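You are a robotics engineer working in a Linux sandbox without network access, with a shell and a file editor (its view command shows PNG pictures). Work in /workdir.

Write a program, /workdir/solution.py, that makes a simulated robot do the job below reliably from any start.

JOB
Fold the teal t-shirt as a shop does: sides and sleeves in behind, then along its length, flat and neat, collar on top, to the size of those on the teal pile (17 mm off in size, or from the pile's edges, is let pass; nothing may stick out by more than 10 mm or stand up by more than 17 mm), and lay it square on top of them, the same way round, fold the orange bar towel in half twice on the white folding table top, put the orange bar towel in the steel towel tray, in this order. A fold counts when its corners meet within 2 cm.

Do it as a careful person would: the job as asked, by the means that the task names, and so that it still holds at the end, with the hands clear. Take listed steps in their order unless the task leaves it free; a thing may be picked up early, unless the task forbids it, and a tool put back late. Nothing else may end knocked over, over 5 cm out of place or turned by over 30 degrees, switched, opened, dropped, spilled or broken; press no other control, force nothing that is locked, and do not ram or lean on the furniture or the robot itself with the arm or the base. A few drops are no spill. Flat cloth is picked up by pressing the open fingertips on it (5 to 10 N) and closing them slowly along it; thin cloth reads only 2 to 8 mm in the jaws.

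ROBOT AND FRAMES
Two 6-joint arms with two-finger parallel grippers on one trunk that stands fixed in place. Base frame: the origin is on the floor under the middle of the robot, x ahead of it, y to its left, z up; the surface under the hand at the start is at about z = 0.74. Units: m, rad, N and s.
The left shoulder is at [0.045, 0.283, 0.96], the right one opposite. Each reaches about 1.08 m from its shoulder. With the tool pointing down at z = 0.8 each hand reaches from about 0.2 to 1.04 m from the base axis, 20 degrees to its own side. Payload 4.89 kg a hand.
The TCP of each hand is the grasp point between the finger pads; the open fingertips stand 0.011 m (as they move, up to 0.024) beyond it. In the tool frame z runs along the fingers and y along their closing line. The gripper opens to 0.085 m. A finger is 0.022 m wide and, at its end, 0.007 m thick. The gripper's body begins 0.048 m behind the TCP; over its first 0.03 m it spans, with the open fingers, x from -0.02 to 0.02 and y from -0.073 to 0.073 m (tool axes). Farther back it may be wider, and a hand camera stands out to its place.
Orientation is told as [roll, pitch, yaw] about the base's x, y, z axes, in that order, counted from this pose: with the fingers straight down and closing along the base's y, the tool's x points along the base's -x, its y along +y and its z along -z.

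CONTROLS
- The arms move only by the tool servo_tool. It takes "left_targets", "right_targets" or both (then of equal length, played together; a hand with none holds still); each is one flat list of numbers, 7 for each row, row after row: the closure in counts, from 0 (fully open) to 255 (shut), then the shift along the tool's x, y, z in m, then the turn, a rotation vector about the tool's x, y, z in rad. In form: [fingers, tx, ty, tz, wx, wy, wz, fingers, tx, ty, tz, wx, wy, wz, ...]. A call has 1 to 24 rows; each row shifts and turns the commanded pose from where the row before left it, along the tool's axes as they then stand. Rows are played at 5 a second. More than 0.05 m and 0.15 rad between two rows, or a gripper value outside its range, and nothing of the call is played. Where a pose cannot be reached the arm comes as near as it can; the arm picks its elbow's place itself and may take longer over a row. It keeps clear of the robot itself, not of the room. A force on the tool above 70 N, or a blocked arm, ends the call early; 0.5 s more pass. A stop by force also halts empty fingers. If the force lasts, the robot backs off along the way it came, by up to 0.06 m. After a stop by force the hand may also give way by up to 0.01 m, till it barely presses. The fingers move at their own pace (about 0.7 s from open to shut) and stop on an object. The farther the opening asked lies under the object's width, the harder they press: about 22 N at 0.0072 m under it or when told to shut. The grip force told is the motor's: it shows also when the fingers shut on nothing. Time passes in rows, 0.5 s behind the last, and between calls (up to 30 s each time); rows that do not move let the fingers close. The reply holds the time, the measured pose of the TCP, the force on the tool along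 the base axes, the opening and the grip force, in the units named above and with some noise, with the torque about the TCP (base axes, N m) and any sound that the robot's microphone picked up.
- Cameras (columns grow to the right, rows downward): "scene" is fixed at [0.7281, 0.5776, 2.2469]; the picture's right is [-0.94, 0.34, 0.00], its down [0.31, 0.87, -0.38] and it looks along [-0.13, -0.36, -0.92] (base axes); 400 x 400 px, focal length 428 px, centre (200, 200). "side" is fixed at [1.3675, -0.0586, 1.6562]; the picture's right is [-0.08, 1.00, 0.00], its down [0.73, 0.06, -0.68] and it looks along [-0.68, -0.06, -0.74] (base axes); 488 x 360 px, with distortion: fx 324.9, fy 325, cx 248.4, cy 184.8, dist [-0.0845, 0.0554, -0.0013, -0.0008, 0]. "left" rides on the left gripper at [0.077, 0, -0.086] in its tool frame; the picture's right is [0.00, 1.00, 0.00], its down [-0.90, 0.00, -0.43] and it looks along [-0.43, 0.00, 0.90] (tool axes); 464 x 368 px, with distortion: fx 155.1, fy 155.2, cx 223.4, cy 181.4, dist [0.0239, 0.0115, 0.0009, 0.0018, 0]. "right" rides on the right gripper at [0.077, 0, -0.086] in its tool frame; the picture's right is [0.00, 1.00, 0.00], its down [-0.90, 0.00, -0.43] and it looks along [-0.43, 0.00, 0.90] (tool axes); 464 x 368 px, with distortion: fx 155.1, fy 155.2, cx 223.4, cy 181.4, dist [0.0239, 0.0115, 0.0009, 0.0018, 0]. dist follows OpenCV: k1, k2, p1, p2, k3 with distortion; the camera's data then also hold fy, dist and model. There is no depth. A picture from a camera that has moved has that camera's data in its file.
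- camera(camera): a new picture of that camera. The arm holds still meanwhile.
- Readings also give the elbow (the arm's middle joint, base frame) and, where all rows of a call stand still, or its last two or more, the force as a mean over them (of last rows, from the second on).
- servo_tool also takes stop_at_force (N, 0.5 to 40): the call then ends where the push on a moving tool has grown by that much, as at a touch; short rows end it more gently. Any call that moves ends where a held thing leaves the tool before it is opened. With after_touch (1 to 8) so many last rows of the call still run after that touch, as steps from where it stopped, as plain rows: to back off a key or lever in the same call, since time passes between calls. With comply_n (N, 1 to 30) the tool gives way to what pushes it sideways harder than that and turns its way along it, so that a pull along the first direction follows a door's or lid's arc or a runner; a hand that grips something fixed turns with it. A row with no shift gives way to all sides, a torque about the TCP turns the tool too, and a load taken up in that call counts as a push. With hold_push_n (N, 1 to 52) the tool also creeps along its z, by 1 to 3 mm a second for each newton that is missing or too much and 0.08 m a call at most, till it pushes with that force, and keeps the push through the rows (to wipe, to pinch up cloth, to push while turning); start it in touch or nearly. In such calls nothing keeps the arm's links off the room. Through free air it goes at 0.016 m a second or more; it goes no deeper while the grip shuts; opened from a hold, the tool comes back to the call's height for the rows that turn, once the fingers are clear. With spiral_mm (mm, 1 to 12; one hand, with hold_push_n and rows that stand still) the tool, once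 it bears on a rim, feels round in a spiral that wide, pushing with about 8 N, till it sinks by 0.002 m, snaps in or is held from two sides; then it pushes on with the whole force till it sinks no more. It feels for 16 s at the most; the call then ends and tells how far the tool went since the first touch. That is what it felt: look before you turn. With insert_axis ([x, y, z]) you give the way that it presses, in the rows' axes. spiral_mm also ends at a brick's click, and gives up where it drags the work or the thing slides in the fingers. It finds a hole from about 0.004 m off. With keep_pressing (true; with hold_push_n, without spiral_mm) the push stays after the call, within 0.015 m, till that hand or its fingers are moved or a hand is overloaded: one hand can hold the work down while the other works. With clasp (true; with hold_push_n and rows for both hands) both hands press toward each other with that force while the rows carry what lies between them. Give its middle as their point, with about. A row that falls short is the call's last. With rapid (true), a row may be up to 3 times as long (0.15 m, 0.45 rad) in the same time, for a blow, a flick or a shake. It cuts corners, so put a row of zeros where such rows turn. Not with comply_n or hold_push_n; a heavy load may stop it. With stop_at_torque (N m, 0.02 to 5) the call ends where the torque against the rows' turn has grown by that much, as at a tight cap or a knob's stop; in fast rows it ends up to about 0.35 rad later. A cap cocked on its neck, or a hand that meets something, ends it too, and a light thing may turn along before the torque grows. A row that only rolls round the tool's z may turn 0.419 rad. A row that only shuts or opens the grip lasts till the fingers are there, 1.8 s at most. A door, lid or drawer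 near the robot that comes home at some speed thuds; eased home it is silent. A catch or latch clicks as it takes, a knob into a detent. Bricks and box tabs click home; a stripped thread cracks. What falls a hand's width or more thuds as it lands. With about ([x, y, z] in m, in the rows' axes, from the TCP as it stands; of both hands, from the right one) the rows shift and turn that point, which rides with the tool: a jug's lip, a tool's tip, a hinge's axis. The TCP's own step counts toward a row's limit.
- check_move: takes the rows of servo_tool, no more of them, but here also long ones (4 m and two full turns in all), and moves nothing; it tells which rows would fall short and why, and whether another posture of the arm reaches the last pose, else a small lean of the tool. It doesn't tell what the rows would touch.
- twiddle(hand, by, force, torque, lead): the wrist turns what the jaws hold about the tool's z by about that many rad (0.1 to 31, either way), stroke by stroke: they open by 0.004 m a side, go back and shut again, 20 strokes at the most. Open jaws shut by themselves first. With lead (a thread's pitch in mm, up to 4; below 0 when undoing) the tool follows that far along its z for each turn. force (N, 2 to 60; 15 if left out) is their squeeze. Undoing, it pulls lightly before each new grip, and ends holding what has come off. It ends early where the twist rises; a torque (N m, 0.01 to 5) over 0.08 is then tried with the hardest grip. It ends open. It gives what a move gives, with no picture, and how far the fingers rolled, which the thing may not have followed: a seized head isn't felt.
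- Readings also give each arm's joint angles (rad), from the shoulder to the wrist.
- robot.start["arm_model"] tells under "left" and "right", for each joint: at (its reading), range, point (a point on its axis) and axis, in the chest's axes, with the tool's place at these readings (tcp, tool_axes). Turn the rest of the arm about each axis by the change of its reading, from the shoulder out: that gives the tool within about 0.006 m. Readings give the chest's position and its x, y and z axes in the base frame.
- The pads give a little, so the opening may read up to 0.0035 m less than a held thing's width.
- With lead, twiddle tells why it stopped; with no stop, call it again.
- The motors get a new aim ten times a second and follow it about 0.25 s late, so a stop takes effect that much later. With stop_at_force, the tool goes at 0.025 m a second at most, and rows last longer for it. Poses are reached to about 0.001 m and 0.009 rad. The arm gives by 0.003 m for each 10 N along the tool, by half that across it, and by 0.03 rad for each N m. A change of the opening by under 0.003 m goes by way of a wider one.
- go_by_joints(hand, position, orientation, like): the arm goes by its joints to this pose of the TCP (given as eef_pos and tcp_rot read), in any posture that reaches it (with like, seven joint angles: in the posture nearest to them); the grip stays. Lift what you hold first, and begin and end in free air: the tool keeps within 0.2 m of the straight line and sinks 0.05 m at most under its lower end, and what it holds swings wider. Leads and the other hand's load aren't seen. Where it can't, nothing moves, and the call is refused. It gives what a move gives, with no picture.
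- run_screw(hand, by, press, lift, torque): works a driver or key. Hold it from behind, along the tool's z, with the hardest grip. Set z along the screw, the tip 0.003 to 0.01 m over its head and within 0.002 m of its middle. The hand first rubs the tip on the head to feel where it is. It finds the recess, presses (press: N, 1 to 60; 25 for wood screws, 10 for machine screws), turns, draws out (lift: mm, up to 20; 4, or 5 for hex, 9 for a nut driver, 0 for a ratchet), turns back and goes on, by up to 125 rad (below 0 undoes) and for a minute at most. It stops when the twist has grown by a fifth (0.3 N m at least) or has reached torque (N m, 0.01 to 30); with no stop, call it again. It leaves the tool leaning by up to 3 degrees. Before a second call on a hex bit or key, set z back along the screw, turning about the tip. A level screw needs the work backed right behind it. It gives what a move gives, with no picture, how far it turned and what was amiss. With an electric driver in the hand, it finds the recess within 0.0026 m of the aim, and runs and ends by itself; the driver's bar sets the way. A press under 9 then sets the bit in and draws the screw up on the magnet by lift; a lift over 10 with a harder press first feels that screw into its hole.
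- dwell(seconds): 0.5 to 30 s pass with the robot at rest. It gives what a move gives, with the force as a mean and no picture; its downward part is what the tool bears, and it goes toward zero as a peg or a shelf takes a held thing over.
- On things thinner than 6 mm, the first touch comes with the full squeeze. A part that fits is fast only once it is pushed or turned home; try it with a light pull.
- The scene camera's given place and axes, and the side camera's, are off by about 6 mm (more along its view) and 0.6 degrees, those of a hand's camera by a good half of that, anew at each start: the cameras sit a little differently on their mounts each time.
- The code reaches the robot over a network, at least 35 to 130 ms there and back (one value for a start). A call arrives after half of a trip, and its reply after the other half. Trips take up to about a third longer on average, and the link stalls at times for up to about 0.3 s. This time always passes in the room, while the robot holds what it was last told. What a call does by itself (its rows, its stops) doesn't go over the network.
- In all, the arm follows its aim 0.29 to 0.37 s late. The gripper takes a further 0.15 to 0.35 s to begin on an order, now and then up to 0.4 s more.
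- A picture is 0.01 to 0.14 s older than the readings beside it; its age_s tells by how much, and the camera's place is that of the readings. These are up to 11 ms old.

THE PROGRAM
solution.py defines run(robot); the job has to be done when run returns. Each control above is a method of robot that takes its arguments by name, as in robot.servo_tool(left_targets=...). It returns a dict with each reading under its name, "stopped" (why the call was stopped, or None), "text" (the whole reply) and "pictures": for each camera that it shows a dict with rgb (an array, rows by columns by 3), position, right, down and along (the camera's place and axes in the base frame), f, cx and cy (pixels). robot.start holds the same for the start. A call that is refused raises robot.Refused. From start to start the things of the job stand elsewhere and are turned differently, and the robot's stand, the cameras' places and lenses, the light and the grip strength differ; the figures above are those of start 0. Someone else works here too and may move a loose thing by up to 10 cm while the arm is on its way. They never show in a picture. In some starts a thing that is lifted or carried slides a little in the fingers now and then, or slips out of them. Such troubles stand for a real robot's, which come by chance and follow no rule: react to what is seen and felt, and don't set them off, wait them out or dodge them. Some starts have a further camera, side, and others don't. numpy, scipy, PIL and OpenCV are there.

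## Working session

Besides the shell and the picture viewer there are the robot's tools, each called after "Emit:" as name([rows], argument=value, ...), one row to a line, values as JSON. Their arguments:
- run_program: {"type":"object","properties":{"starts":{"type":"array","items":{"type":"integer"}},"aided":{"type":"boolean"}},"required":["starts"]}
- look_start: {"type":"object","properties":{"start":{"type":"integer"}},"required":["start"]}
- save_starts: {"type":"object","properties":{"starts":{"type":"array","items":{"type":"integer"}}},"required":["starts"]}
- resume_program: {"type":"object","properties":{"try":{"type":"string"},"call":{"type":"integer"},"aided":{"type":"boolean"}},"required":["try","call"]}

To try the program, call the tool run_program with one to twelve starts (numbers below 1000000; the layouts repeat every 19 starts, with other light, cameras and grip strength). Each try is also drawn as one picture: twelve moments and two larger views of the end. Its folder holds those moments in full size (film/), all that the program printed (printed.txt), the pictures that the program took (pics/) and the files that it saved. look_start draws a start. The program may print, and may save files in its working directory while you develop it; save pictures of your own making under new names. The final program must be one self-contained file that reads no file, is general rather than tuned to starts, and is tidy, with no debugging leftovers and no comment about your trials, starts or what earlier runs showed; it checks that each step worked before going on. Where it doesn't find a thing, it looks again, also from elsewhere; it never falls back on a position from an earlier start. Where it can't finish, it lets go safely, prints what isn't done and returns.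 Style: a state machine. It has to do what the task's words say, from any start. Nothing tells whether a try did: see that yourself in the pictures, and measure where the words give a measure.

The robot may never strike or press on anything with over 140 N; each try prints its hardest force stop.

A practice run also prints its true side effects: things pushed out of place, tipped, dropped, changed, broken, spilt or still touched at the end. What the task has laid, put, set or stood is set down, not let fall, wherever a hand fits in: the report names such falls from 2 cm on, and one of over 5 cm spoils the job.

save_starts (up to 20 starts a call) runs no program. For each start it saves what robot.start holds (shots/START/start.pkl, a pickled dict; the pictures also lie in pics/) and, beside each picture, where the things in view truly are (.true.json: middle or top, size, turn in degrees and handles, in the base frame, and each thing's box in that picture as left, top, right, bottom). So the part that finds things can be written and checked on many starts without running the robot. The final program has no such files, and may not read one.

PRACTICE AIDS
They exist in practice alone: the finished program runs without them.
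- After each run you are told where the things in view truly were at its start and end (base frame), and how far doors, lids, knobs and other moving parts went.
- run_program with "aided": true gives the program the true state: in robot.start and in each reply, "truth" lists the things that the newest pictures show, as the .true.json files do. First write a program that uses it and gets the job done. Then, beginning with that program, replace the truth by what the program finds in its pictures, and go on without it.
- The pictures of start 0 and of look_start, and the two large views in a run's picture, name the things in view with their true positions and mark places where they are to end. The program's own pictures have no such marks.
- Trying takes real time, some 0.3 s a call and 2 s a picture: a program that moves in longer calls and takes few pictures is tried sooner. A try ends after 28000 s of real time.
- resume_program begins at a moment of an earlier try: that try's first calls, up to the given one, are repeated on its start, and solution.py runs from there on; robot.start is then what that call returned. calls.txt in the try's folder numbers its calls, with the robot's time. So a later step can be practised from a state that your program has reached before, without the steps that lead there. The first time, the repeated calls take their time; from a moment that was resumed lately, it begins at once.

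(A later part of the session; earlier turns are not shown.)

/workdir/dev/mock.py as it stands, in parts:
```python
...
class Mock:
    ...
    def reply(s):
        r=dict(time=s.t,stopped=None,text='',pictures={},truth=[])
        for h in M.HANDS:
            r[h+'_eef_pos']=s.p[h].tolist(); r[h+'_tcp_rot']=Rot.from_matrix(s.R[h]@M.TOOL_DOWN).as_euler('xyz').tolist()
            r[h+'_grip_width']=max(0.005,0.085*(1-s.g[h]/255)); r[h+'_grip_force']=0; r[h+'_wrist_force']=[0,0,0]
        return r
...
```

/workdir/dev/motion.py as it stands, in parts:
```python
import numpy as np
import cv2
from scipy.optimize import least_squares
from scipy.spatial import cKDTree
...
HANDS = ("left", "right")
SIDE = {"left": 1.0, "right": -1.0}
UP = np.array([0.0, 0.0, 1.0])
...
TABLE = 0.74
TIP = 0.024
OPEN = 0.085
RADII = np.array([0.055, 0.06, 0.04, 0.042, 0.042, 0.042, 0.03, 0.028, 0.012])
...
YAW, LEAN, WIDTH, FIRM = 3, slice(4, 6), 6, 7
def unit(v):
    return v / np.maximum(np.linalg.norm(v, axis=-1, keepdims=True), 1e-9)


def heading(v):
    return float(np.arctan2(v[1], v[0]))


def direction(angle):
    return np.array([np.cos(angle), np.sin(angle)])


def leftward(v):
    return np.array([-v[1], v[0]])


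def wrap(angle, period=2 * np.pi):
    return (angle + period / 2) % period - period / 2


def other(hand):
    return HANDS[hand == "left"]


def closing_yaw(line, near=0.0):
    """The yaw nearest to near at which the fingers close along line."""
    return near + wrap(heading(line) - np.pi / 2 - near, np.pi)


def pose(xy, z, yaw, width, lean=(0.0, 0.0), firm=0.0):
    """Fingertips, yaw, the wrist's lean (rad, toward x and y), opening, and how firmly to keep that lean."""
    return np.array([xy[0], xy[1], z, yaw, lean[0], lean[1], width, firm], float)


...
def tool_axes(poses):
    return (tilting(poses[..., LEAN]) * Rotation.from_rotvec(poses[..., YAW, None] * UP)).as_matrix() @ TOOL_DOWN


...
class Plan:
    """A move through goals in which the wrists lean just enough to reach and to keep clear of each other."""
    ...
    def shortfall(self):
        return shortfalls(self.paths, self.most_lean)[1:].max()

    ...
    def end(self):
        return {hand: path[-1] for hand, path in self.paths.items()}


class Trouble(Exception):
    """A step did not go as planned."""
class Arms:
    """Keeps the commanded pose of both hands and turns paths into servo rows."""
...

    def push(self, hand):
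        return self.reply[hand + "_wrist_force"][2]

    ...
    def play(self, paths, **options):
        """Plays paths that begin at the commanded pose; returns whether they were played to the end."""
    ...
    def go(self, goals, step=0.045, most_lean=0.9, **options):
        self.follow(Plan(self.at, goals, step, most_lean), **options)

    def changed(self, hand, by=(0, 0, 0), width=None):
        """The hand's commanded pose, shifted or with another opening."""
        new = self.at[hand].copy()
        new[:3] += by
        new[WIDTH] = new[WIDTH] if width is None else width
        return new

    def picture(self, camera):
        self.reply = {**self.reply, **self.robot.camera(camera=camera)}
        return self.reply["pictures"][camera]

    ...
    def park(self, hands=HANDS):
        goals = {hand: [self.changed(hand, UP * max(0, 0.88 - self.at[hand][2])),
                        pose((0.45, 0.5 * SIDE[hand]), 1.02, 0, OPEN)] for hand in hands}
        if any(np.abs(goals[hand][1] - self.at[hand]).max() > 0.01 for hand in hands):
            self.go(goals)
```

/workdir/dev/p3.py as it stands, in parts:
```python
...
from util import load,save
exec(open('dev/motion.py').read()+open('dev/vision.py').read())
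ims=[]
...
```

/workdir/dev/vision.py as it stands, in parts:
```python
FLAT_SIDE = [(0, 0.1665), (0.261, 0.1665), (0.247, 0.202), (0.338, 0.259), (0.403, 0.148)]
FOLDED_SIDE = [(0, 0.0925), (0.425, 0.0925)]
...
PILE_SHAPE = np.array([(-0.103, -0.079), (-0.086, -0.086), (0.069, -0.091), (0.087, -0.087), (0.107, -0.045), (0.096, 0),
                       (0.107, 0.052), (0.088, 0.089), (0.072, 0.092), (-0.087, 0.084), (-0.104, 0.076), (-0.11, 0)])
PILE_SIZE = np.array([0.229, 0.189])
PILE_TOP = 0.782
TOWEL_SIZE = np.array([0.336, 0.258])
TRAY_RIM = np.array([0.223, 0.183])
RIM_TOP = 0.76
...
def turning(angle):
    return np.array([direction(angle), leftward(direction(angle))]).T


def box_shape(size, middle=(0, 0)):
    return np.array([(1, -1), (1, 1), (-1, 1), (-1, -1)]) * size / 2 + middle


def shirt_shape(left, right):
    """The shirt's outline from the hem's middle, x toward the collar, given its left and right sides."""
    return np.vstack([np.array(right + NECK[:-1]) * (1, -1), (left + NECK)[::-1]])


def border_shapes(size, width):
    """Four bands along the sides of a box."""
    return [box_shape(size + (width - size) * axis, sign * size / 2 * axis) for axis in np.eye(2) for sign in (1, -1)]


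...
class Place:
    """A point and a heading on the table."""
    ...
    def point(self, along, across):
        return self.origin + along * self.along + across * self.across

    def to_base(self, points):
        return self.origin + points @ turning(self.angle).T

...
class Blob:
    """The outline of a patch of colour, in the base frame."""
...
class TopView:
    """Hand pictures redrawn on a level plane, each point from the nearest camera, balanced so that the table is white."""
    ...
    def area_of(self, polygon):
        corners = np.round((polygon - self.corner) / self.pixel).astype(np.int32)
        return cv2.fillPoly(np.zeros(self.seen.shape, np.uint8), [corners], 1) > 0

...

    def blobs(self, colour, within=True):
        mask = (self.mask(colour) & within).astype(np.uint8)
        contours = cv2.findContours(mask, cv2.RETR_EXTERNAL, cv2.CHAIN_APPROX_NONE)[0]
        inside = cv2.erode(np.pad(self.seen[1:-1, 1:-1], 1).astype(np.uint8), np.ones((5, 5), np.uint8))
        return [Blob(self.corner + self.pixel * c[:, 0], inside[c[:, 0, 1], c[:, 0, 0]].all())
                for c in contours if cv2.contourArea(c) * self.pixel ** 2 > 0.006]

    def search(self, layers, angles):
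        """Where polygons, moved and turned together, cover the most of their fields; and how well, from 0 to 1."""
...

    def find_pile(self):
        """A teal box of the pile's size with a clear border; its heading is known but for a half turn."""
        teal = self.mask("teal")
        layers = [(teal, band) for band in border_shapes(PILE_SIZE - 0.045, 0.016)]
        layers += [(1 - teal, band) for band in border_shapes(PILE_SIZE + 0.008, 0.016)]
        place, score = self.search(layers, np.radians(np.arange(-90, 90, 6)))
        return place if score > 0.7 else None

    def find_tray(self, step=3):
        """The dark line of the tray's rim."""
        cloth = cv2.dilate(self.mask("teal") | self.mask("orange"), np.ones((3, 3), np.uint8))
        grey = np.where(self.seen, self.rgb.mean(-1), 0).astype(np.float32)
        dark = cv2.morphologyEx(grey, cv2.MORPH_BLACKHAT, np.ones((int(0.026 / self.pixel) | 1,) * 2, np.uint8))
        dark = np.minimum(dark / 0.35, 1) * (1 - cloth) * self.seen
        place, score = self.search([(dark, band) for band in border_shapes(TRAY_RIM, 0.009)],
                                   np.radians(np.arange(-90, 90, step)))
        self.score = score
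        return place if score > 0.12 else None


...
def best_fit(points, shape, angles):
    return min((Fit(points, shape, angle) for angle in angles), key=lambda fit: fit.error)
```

View /workdir/dev/o.png

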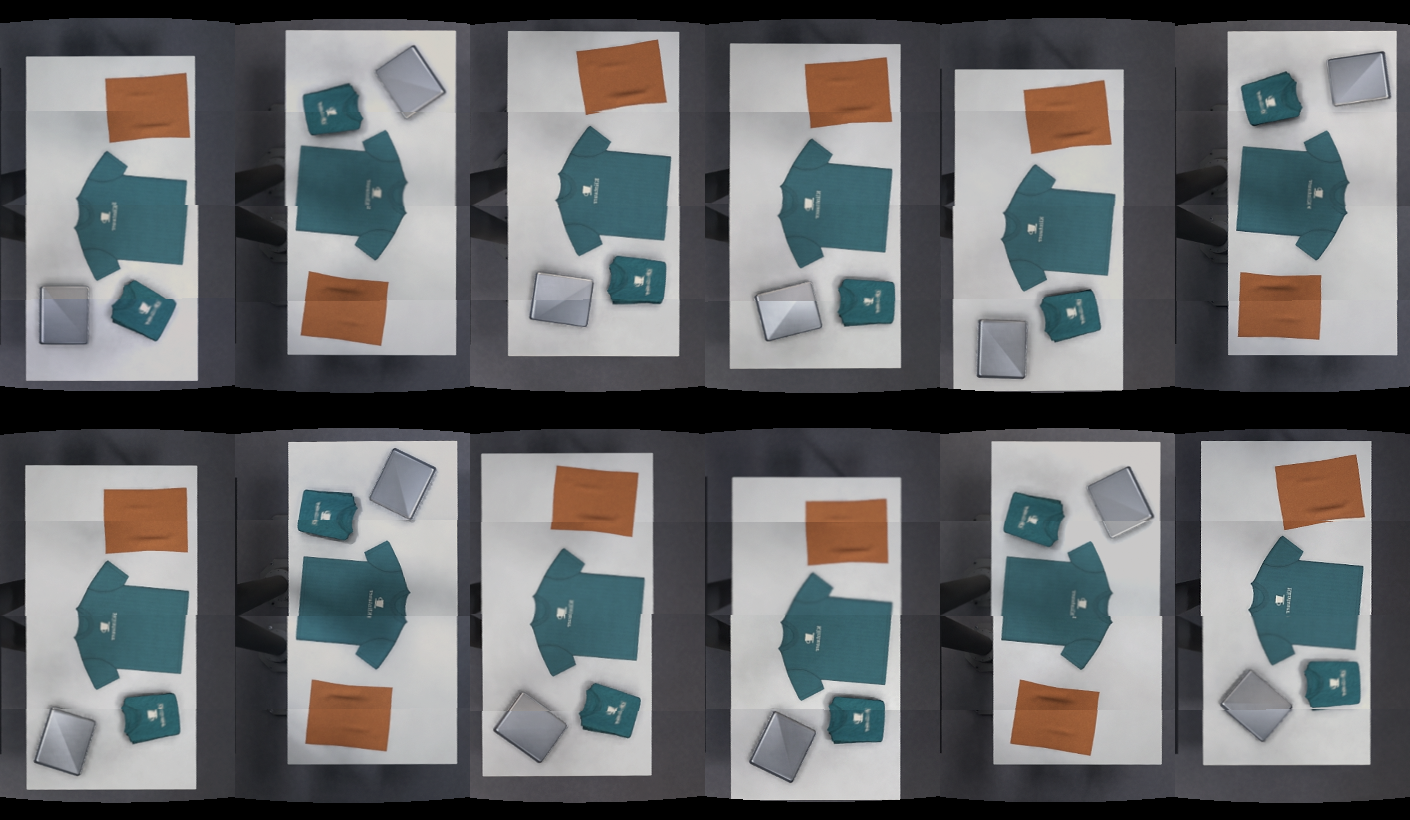

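```bash
cd /workdir; python - <<'EOF'
s=open('dev/motion.py').read()
s=s.replace("import numpy as np\nimport cv2\n","from collections import Counter\nfrom enum import Enum, auto\n\nimport cv2\nimport numpy as np\n")
open('dev/motion.py','w').write(s)
s=open('dev/vision.py').read()
s=s.replace("        self.score = score\n","")
open('dev/vision.py','w').write(s)
EOF
cat > dev/job.py <<'EOF'


HOVER = 0.87


class Eyes:
    """Looks at the table with the hand cameras."""

    def __init__(self, arms):
        self.arms, self.overviews = arms, 0

    def overview(self):
        """The whole table, each time from other places."""
        x = (0.65, 0.57, 0.72)[self.overviews % 3]
        self.overviews += 1
        pictures = []
        for y in (0.45, 0.15):
            self.arms.go({hand: [pose((x, y * SIDE[hand]), 1.18, -SIDE[hand] * np.pi / 2, OPEN)] for hand in HANDS})
            pictures += [self.arms.picture(hand) for hand in HANDS]
        self.arms.park()
        return TopView(pictures, (0.65, 0), np.array([0.47, 0.82]), 0.755, 0.004)

    def views(self, hand, centre, z, height, half=0.34, pixel=0.001):
        """Two views with the hand turned by half a turn between them, so that the camera's mounting error cancels."""
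        self.arms.park([other(hand)])
        views = []
        for yaw in sorted((-np.pi / 2, np.pi / 2), key=lambda yaw: abs(yaw - self.arms.at[hand][YAW])):
            xy = centre + direction(yaw) * (0.077 - 0.13 * height)
            self.arms.go({hand: [self.arms.raised(hand), pose(xy, z + height - 0.11, yaw, OPEN)]})
            views.append(TopView([self.arms.picture(hand)], centre, half, z, pixel))
        return views

    def cloth(self, hand, centre, colour, z, height, apart=None):
        """The outline of the cloth near centre, leaving out what lies in the polygon apart."""
        for _ in range(3):
            blobs = [min(view.blobs(colour, apart), key=lambda blob: np.linalg.norm(blob.centre - centre), default=None)
                     for view in self.views(hand, centre, z, height)]
            if not all(blobs):
                break
            centre = np.mean([blob.centre for blob in blobs], axis=0)
            if all(blob.whole for blob in blobs):
                return np.vstack([blob.points[::3] - blob.centre + centre for blob in blobs])
            height = min(height + 0.12, 0.56)
        raise Trouble(f"the {colour} cloth is not in view")

    def pile(self, hand, near):
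        """The pile's top shirt, heading toward its collar."""
        fits = []
        for view in self.views(hand, near.origin, PILE_TOP - 0.01, 0.29, 0.27, 0.002):
            box = view.find_pile(near.angle + np.radians(np.arange(-30, 31, 6)))
            blobs = view.blobs("teal", within=box.to_base(box_shape(PILE_SIZE + 0.025))) if box else []
            if not blobs:
                raise Trouble("the pile is not in view")
            blob = max(blobs, key=lambda blob: blob.area)
            points = blob.centre + (blob.points - blob.centre) * np.sqrt(Blob(PILE_SHAPE, True).area / blob.area)
            fits.append(best_fit(points, PILE_SHAPE, (box.angle, box.angle + np.pi)))
        if abs(wrap(fits[0].angle - fits[1].angle)) > 0.15 or np.linalg.norm(fits[0].origin - fits[1].origin) > 0.025:
            raise Trouble("two views of the pile disagree")
        return Place((fits[0].origin + fits[1].origin) / 2, heading(fits[0].along + fits[1].along))

    def tray(self, hand, near):
        found = [view.find_tray(near.angle + np.radians(np.arange(-30, 31, 3)))
                 for view in self.views(hand, near.origin, RIM_TOP - 0.005, 0.3, 0.27, 0.002)]
        if not all(found) or np.linalg.norm(found[0].origin - found[1].origin) > 0.025:
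            raise Trouble("the tray is not in view")
        return Place((found[0].origin + found[1].origin) / 2, (found[0].angle + found[1].angle) / 2)


class Fingers:
    """What the hands do with cloth."""

    def __init__(self, arms):
        self.arms = arms

    def hover(self, spots, opening, lean=(0, 0)):
        """Brings the open hands over their spots, each a point and a yaw."""
        self.arms.go({hand: [self.arms.raised(hand), pose(xy, HOVER, yaw, opening, lean),
                             pose(xy, TABLE + 0.03, yaw, opening, lean, firm=1)] for hand, (xy, yaw) in spots.items()})

    def lower(self, hands, z):
        self.arms.go({hand: [self.arms.changed(hand, (z - self.arms.at[hand][2]) * UP)] for hand in hands}, step=0.011)

    def gather(self, hands, push, drift=(0, 0)):
        """Closes the fingertips slowly along the cloth; the hand drifts by that share of a finger's way."""
        rows = {}
        for hand in hands:
            opening = self.arms.at[hand][WIDTH]
            widths = [opening] * 2 + list(np.linspace(opening, 0.016, 7)) + [0.016]
            shifts = [np.multiply(drift, opening - width) / 2 + (0.0004 * (row % 2), 0) for row, width in enumerate(widths)]
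            rows[hand] = [self.arms.at[hand]] + [self.arms.changed(hand, np.append(shift, 0), width)
                                                 for shift, width in zip(shifts, widths)]
        self.arms.play(rows, hold_push_n=push)

    def shut(self, hands):
        """Shuts the fingers; those that stop on loose cloth before they squeeze take a second bite."""
        self.arms.play({hand: [self.arms.at[hand], self.arms.changed(hand, width=0)] for hand in hands})
        for _ in range(2):
            hands = [hand for hand in hands if self.arms.squeeze(hand) < 15]
            if hands:
                self.arms.play({hand: [self.arms.at[hand], self.arms.changed(hand, width=self.arms.width(hand) + 0.004),
                                       self.arms.changed(hand, width=0)] for hand in hands})

    def pinch(self, hands, z, least, push=6, drift=(0, 0)):
        """Pinches up cloth that reads at least so thick; a hand that misses tries again with a wider opening."""
        above = {hand: self.arms.at[hand].copy() for hand in hands}
        for _ in range(3):
            self.lower(hands, z)
            self.gather(hands, push, drift)
            self.shut(hands)
            hands = [hand for hand in hands if self.arms.width(hand) < least]
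            if not hands:
                return
            for hand in hands:
                above[hand][WIDTH] += 0.008
            self.arms.play({hand: [self.arms.at[hand], self.arms.changed(hand, 0.004 * UP, 0.015),
                                   self.arms.changed(hand, 0.025 * UP, 0.015), above[hand]] for hand in hands})
        raise Trouble("the fingers get no hold of the cloth")

    def carry(self, goals, step=0.033, most_lean=0.9):
        """Moves with cloth in the hands and makes sure that it is still there."""
        self.arms.go(goals, step, most_lean)
        if any(self.arms.width(hand) < 0.001 for hand in goals):
            raise Trouble("the cloth slipped out")

    def let_go(self, hands, width, drift=(0, 0)):
        self.arms.play({hand: [self.arms.at[hand], self.arms.changed(hand, width=width)] for hand in hands})
        goals = {}
        for hand in hands:
            out = np.append(drift, 0) - 0.035 * tool_axes(self.arms.at[hand])[:, 2]
            goals[hand] = [self.arms.changed(hand, out), self.arms.changed(hand, out + 0.06 * UP)]
        self.arms.go(goals, step=0.025)

    def share_out(self, points, way, paths):
        """Gives each hand the point, and its path of (shift along way, height), that suits the two arms best."""
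        yaw, options = closing_yaw(way), []
        for hands in (HANDS, HANDS[::-1]):
            spots = {hand: (xy, yaw) for hand, xy in zip(hands, points)}
            goals = {hand: [pose(xy + shift * way, TABLE + z, yaw, 0) for shift, z in path]
                     for hand, xy, path in zip(hands, points, paths)}
            down = Plan(self.arms.at, {hand: [pose(xy, HOVER, yaw, 0), pose(xy, TABLE, yaw, 0, firm=1)]
                                       for hand, xy in zip(hands, points)})
            travel = sum(np.linalg.norm(xy - self.arms.at[hand][:2]) for hand, xy in zip(hands, points))
            options.append((down.cost + Plan(down.end(), goals, 0.033).cost + 1e-3 * travel, spots, goals))
        return min(options, key=lambda option: option[0])[1:]

    def pat(self, spots, opening, z, lift):
        """Presses the fingertips down to the height z at each hand's spots in turn."""
        self.arms.go({hand: [self.arms.raised(hand), pose(row[0][0], HOVER, row[0][1], opening)] for hand, row in spots.items()})
        goals = {hand: [pose(xy, z + dz, yaw, opening, firm=1) for xy, yaw in row for dz in (lift, lift, 0.006, 0, 0, 0, lift)]
                 for hand, row in spots.items()}
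        self.arms.go(goals)


class State(Enum):
    FIND_THINGS = auto()
    INSPECT_SHIRT = auto()
    FOLD_FIRST_SIDE = auto()
    FOLD_SECOND_SIDE = auto()
    PRESS_CREASES = auto()
    STACK_SHIRT = auto()
    NEATEN_STACK = auto()
    INSPECT_TOWEL = auto()
    SLIDE_TOWEL = auto()
    FOLD_TOWEL_ONCE = auto()
    FOLD_TOWEL_TWICE = auto()
    PUT_TOWEL_IN_TRAY = auto()
    CHECK_TRAY = auto()
    DONE = auto()


SIDE_GRIPS = (0.04, 0.385)
FIRST_CREASE = (0.092, 0.088)
STRIP_WIDTH = (0.185, 0.176)
SIDE_OPENING = 0.038
WAIST = 0.216
PRE_TURN = 0.8
MOST_LEAN = 0.7
TOWEL_RIDGE = 0.02


class Job:
    """The state machine: each state is the method of its name, and returns the next state."""

    def __init__(self, robot):
        self.arms = Arms(robot)
        self.eyes, self.fingers = Eyes(self.arms), Fingers(self.arms)
        self.pile = self.tray = self.shirt = self.towel = self.near = self.far = None
        self.shirt_at = self.towel_at = None
        self.height, self.folded_side, self.pressed = 0.52, 0, False

    def find_things(self):
        view = self.eyes.overview()
        self.pile, self.tray = view.find_pile(np.radians(np.arange(-90, 90, 9))), view.find_tray(np.radians(np.arange(-90, 90, 4)))
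        if not (self.pile and self.tray):
            raise Trouble("the pile or the tray is not in view")
        shirts, towels = view.blobs("teal", self.round_pile()), view.blobs("orange")
        if not (shirts and towels):
            raise Trouble("the shirt or the towel is not in view")
        self.shirt_at, self.towel_at = (max(blobs, key=lambda blob: blob.area).centre for blobs in (shirts, towels))
        self.near = "left" if self.pile.origin[1] > 0 else "right"
        self.far = other(self.near)
        return State.INSPECT_SHIRT

    def round_pile(self):
        return self.pile.to_base(box_shape(PILE_SIZE + 0.035))

    def inspect_shirt(self):
        """Tells from the outline how far the shirt is folded."""
        points = self.eyes.cloth(self.near, self.shirt_at, "teal", TABLE + 0.005, self.height, self.round_pile())
        angles = [self.shirt.angle] if self.shirt else np.arange(4) * np.pi / 2
        stages = [(State.FOLD_FIRST_SIDE, 0, FLAT_SIDE, FLAT_SIDE), (State.FOLD_SECOND_SIDE, 1, FOLDED_SIDE, FLAT_SIDE),
                  (State.FOLD_SECOND_SIDE, -1, FLAT_SIDE, FOLDED_SIDE), (State.PRESS_CREASES, 0, FOLDED_SIDE, FOLDED_SIDE)]
        fits = [best_fit(points, shirt_shape(left, right), angles) for _, _, left, right in stages]
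        best = int(np.argmin([fit.error for fit in fits]))
        self.shirt, self.shirt_at = fits[best], points.mean(0)
        if self.shirt.error > 0.012:
            raise Trouble("the shirt lies in no known shape")
        state, self.folded_side = stages[best][:2]
        return State.STACK_SHIRT if state is State.PRESS_CREASES and self.pressed else state

    def fold_under(self, points, way, paths, opening, least):
        """Lifts the cloth at two points of the crease till the flap hangs, and lays it down over the flap."""
        self.arms.park()
        spots, goals = self.fingers.share_out(points, way, paths)
        self.fingers.hover(spots, opening)
        self.fingers.pinch(HANDS, TABLE + 0.002, least)
        self.fingers.carry(goals)
        self.fingers.let_go(HANDS, 0.02, 0.01 * way)

    def fold_first_side(self):
        side = -np.sign(self.shirt.across @ (self.pile.origin - self.shirt.origin))
        way = side * self.shirt.across
        points = [self.shirt.point(along, side * across) for along, across in zip(SIDE_GRIPS, FIRST_CREASE)]
        path = [(-0.02, 0.08), (-0.09, 0.175), (0.06, 0.035), (0.09, 0.03)]
        self.fold_under(points, way, [path, path], SIDE_OPENING, 0.0024)
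        self.shirt_at, self.height = self.shirt.point(0.22, side * 0.06), 0.42
        return State.INSPECT_SHIRT

    def fold_second_side(self):
        """Swings the second crease up about the first one, which stays where it is."""
        side, ridge = self.folded_side, SIDE_OPENING / 2
        edge = self.shirt.edge(1, side * FOLDED_SIDE[0][1], (0.03, 0.4))
        points = [self.shirt.point(along, edge(along) - side * width) for along, width in zip(SIDE_GRIPS, STRIP_WIDTH)]
        paths = [[(width - ridge) * direction(angle) - (width, 0) for angle in np.radians([22, 45, 68, 90])]
                 + [(-ridge - 0.02, 0.033), (-ridge + 0.002, 0.03)] for width in STRIP_WIDTH]
        self.fold_under(points, -side * self.shirt.across, paths, SIDE_OPENING, 0.0024)
        self.shirt_at, self.height = self.shirt.point(0.22, 0), 0.3
        return State.INSPECT_SHIRT

    def press_creases(self):
        """Pats both long edges flat, so that they do not spring open while the shirt hangs."""
        self.arms.park()
        strip, spots = self.shirt, {}
        for hand in HANDS:
            side = SIDE[hand] * np.sign(strip.across[1])
            edge = strip.edge(1, side * FOLDED_SIDE[0][1], (0.03, 0.4))
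            order = (0.07, 0.115, 0.24, 0.325, 0.37)[::int(SIDE[hand])]
            spots[hand] = [(strip.point(along, edge(along) - side * 0.008), closing_yaw(strip.along, -SIDE[hand] * np.pi / 2))
                           for along in order]
        self.fingers.pat(spots, OPEN, TABLE - 0.013, 0.04)
        self.pressed = True
        return State.INSPECT_SHIRT

    def stack_shirt(self):
        """Lifts the shirt by its waist, so that it hangs in half, and lays it on the pile, collar end first."""
        self.pile = pile = self.eyes.pile(self.near, self.pile)
        self.arms.park()
        strip, near, far = self.shirt, self.near, self.far
        across = {hand: 0.055 * SIDE[hand] * np.sign(strip.across[1]) for hand in HANDS}
        yaws = {hand: closing_yaw(strip.along, -SIDE[hand] * np.pi / 2) for hand in HANDS}
        turn, grip, low = wrap(pile.angle - strip.angle), 0.025 - PILE_SIZE[0] / 2, PILE_TOP + 0.035
        pull = unit(pile.point(grip, across[near]) - pile.origin)

        def held(short, back, z):
            twist = PRE_TURN * short * np.sign(across[near])
            place = Place(pile.point(grip, across[near]) - short * pull, pile.angle + twist)
            return {hand: pose(place.point(back, across[hand] - across[near]), z, yaws[hand] + turn + twist, 0) for hand in HANDS}

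        def reachable(poses):
            return Plan(poses, {hand: [poses[hand]] * 4 for hand in HANDS}, most_lean=MOST_LEAN).shortfall() < 0.002

        short = next((short for short in np.arange(0, 0.2, 0.01) if reachable(held(short, 0, low))), None)
        if short is None:
            raise Trouble("the pile is out of reach")
        spots = {hand: (strip.point(WAIST, across[hand]), yaws[hand]) for hand in HANDS}
        self.fingers.hover(spots, 0.05)
        self.fingers.pinch(HANDS, TABLE + 0.005, 0.0045)
        self.fingers.carry({hand: [pose(xy, TABLE + 0.29, yaw, 0), held(short, 0.225, PILE_TOP + 0.25)[hand]]
                            for hand, (xy, yaw) in spots.items()})
        self.fingers.carry({hand: [held(short, 0.02, low + 0.005)[hand], held(short, 0, low)[hand]] for hand in HANDS},
                           0.025, MOST_LEAN + 0.05)
        if short:
            self.fingers.let_go([far], 0.025)
            self.arms.go({far: [self.arms.changed(far, (-0.1, 0.15 * SIDE[far], 0.03))]})
            self.fingers.carry({near: [held(0, 0, low)[near]]}, 0.015)
        self.fingers.let_go([near] if short else HANDS, 0.025, -0.01 * pile.along)
        return State.NEATEN_STACK

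    def neaten_stack(self):
        return State.INSPECT_TOWEL

    def inspect_towel(self):
        """Tells from the outline how far the towel is folded."""
        hand = self.far if self.towel_at[1] * SIDE[self.far] > 0.15 else self.near
        points = self.eyes.cloth(hand, self.towel_at, "orange", TABLE + 0.003, self.height)
        stages = [(State.FOLD_TOWEL_ONCE, (1, 1)), (State.FOLD_TOWEL_TWICE, (1, 0.5)), (State.PUT_TOWEL_IN_TRAY, (0.5, 0.5))]
        fits = [best_fit(points, box_shape(TOWEL_SIZE * share), np.radians([0, 45, 90, -45])) for _, share in stages]
        best = int(np.argmin([fit.error for fit in fits]))
        self.towel, self.towel_at = fits[best], fits[best].origin
        if self.towel.error > 0.012:
            raise Trouble("the towel lies in no known shape")
        if best == 0 and np.linalg.norm(self.towel_at - self.folding_place()) > 0.05:
            return State.SLIDE_TOWEL
        return stages[best][0]

    def folding_place(self):
        return np.array([0.63, 0.08 * SIDE[self.far]])

    def slide_towel(self):
        """Draws the flat towel over the table to where both hands reach it."""
        hand, shift = self.far, self.folding_place() - self.towel_at
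        xy, yaw = self.towel_at + 0.105 * unit(shift), closing_yaw(leftward(shift))
        self.fingers.hover({hand: (xy, yaw)}, OPEN)
        self.fingers.lower([hand], TABLE - 0.007)
        self.arms.play({hand: [self.arms.at[hand]] * 6}, hold_push_n=4)
        self.arms.go({hand: [self.arms.changed(hand, np.append(shift, 0))]}, step=0.025, hold_push_n=4)
        self.towel_at = self.folding_place()
        return State.INSPECT_TOWEL

    def fold_towel_once(self):
        way = self.towel.across * np.sign(self.towel.across[1]) * SIDE[self.near]
        path = [(0, 0.08), (-0.06, 0.145), (0.06, 0.04), (0.09, 0.03)]
        self.fold_under([self.towel.point(along, 0) for along in (-0.145, 0.145)], way, [path, path], 0.045, 0.0012)
        self.towel_at, self.height = self.towel.origin + 0.035 * way, 0.28
        return State.INSPECT_TOWEL

    def fold_towel_twice(self):
        """One hand pinches both layers at the first crease and raises a ridge across the middle, which the other takes."""
        self.arms.park()
        towel, near, far = self.towel, self.near, self.far
        way = -towel.along * np.sign(towel.along[0])
        crease = towel.across * np.sign(towel.across[1]) * SIDE[near]
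        spots = {hand: (towel.origin + crease * across, closing_yaw(way, -SIDE[hand] * np.pi / 2))
                 for hand, across in ((near, TOWEL_SIZE[1] / 4 - 0.01), (far, 0.02 - TOWEL_SIZE[1] / 4))}
        self.fingers.hover(spots, 0.05)
        self.fingers.pinch([near], TABLE + 0.003, 0.0012, push=5)
        self.fingers.carry({near: [self.arms.changed(near, TOWEL_RIDGE * UP)]}, 0.011)
        self.fingers.lower([far], TABLE + TOWEL_RIDGE - 0.008)
        self.fingers.shut([far])
        if self.arms.width(far) < 0.001:
            self.arms.play({far: [self.arms.at[far], self.arms.changed(far, 0.01 * UP, 0.04), self.arms.changed(far, 0.01 * UP, 0.04)]})
            self.fingers.pinch([far], TABLE + 0.003, 0.0012, push=4)
        path = [(0, 0.06), (0, 0.1), (-0.07, 0.185), (0.08, 0.04), (0.11, 0.03)]
        self.fingers.carry({hand: [pose(xy + shift * way, TABLE + z, yaw, 0) for shift, z in path] for hand, (xy, yaw) in spots.items()})
        self.fingers.let_go(HANDS, 0.025, 0.01 * way)
        self.towel_at, self.height = towel.origin + 0.05 * way, 0.25
        return State.INSPECT_TOWEL

    def put_towel_in_tray(self):
        """Takes the towel by its last crease, so that it hangs folded, and lays it in the tray, loose end first."""
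        hand, towel = self.near, self.towel
        self.tray = tray = self.eyes.tray(hand, self.tray)
        way = -towel.along * np.sign(towel.along[0])
        yaw = closing_yaw(way, SIDE[hand] * np.pi / 2)
        self.fingers.hover({hand: (towel.origin + way * (TOWEL_SIZE[0] / 4 - 0.014), yaw)}, 0.052, 0.1 * way)
        self.fingers.pinch([hand], TABLE + 0.007, 0.003, push=4, drift=-way)
        xy = self.arms.at[hand][:2]
        self.fingers.carry({hand: [pose(xy - back * way, TABLE + z, yaw, 0) for back, z in ((0, 0.045), (0.02, 0.08), (0.06, 0.19))]}, 0.025)
        turn = wrap(tray.angle - towel.angle, np.pi)
        if abs(yaw + turn) > 2.3:
            turn -= np.pi * np.sign(turn)
        way = turning(turn) @ way
        path = [(-0.14, 0.19), (-0.14, 0.145), (-0.08, 0.135), (0.03, 0.04), (0.055, 0.025)]
        goals = [pose(tray.origin + shift * way, TABLE + z, yaw + turn, 0) for shift, z in path]
        self.fingers.carry({hand: goals[:1]})
        self.fingers.carry({hand: goals[1:]}, 0.025)
        self.fingers.let_go([hand], 0.035)
        return State.CHECK_TRAY

    def check_tray(self):
        self.eyes.cloth(self.near, self.tray.origin, "orange", TABLE + 0.01, 0.25)
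        self.arms.park()
        return State.DONE
EOF
python - <<'EOF'
s=open('/workdir/dev/vision.py').read()
s=s.replace('''    def blobs(self, colour, within=True):
        mask = (self.mask(colour) & within).astype(np.uint8)
''','''    def blobs(self, colour, apart=None, within=None):
        """The patches of a colour that lie outside one polygon and inside another."""
        mask = self.mask(colour)
        if apart is not None:
            mask[self.area_of(apart)] = 0
        if within is not None:
            mask[~self.area_of(within)] = 0
''')
s=s.replace("def find_pile(self):","def find_pile(self, angles):").replace("self.search(layers, np.radians(np.arange(-90, 90, 6)))","self.search(layers, angles)")
s=s.replace("def find_tray(self, step=3):","def find_tray(self, angles):").replace("""border_shapes(TRAY_RIM, 0.009)],
                                   np.radians(np.arange(-90, 90, step)))""","border_shapes(TRAY_RIM, 0.009)], angles)")
open('/workdir/dev/vision.py','w').write(s)
s=open('/workdir/dev/motion.py').read()
s=s.replace('''    def push(self, hand):''','''    def squeeze(self, hand):
        return self.reply[hand + "_grip_force"]

    def push(self, hand):''')
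s=s.replace('''    def picture(self, camera):''','''    def raised(self, hand):
        """The hand's commanded pose, lifted clear of all that lies on the table."""
        return self.changed(hand, UP * max(0, HOVER - self.at[hand][2]))

    def picture(self, camera):''')
s=s.replace('''        goals = {hand: [self.changed(hand, UP * max(0, 0.88 - self.at[hand][2])),
                        pose((0.45, 0.5 * SIDE[hand]), 1.02, 0, OPEN)] for hand in hands}''','''        goals = {hand: [self.raised(hand), pose((0.45, 0.5 * SIDE[hand]), 1.02, 0, OPEN)] for hand in hands}''')
s=s.replace("TIP = 0.024\n","HOVER = 0.87\nTIP = 0.024\n")
open('/workdir/dev/motion.py','w').write(s)
s=open('/workdir/dev/job.py').read()
s=s.replace("HOVER = 0.87\n\n\n","")
open('/workdir/dev/job.py','w').write(s)
EOF
grep -n "pressed t\|slid t" runs/006_start0/log.txt runs/006_start2/log.txt | cut -c1-170; grep -h "^pat" runs/006_start*/log.txt; grep -h "^pinch" runs/006_start0/log.txt | head -3
```

```text
runs/006_start0/log.txt:34:pressed t=187.9 real=1855  | r [0.746, -0.289, 0.728, -1.321, -0.0, -0.0] w85.7 f0 Fz5.1
runs/006_start0/log.txt:35:slid t=191.1 real=1867  | r [0.667, 0.022, 0.728, -1.323, -0.001, 0.002] w85.5 f0 Fz5.2
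runs/006_start2/log.txt:32:pressed t=183.2 real=1559  | r [0.769, -0.412, 0.728, -1.387, -0.003, -0.001] w85.4 f0 Fz3.9
runs/006_start2/log.txt:33:slid t=187.6 real=1575  | r [0.689, 0.023, 0.728, -1.389, -0.001, 0.002] w85.4 f0 Fz4.3
pat t=147.0 real=1557  | r [0.46, -0.354, 0.789, 0.267, 0.001, 0.002] w40.1 f0 Fz1.5
pat t=151.5 real=1628  | r [0.488, -0.461, 0.789, 0.267, -0.001, 0.002] w40.2 f0 Fz4.3
pat t=160.1 real=1640  | l [0.854, 0.549, 0.789, 0.008, -0.0, 0.002] w40.4 f0 Fz2.5
pat t=164.8 real=1689  | l [0.855, 0.438, 0.789, 0.008, -0.0, 0.002] w40.6 f1 Fz2.6
pat t=158.4 real=1688  | r [0.445, -0.358, 0.788, 0.171, -0.002, 0.001] w40.6 f1 Fz3.0
pat t=163.0 real=1761  | r [0.464, -0.465, 0.787, 0.171, -0.002, -0.004] w41.2 f1 Fz4.9
pat t=165.7 real=1696  | l [0.873, 0.48, 0.79, 0.045, -0.002, -0.004] w40.5 f0 Fz2.8
pat t=170.6 real=1752  | l [0.878, 0.371, 0.789, 0.045, -0.002, -0.004] w40.0 f1 Fz3.4
pinch t=40.3 real=230  | r [0.889, -0.025, 0.743, 0.088, -0.032, -0.005] w7.2 f4 Fz5.7 | l [0.545, -0.055, 0.742, 0.091, -0.003, 0.003] w3.5 f22 Fz5.6
pinch t=88.8 real=812  | l [0.883, 0.043, 0.742, 0.087, -0.007, -0.001] w7.1 f4 Fz7.3 | r [0.543, 0.004, 0.742, 0.086, -0.002, -0.002] w6.8 f3 Fz5.9
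pinch t=134.5 real=1373  | l [0.711, -0.002, 0.745, -1.462, -0.003, 0.003] w6.5 f17 Fz6.5 | r [0.725, -0.12, 0.745, 1.674, -0.002, -0.002] w7.1 f20 Fz7.9
```

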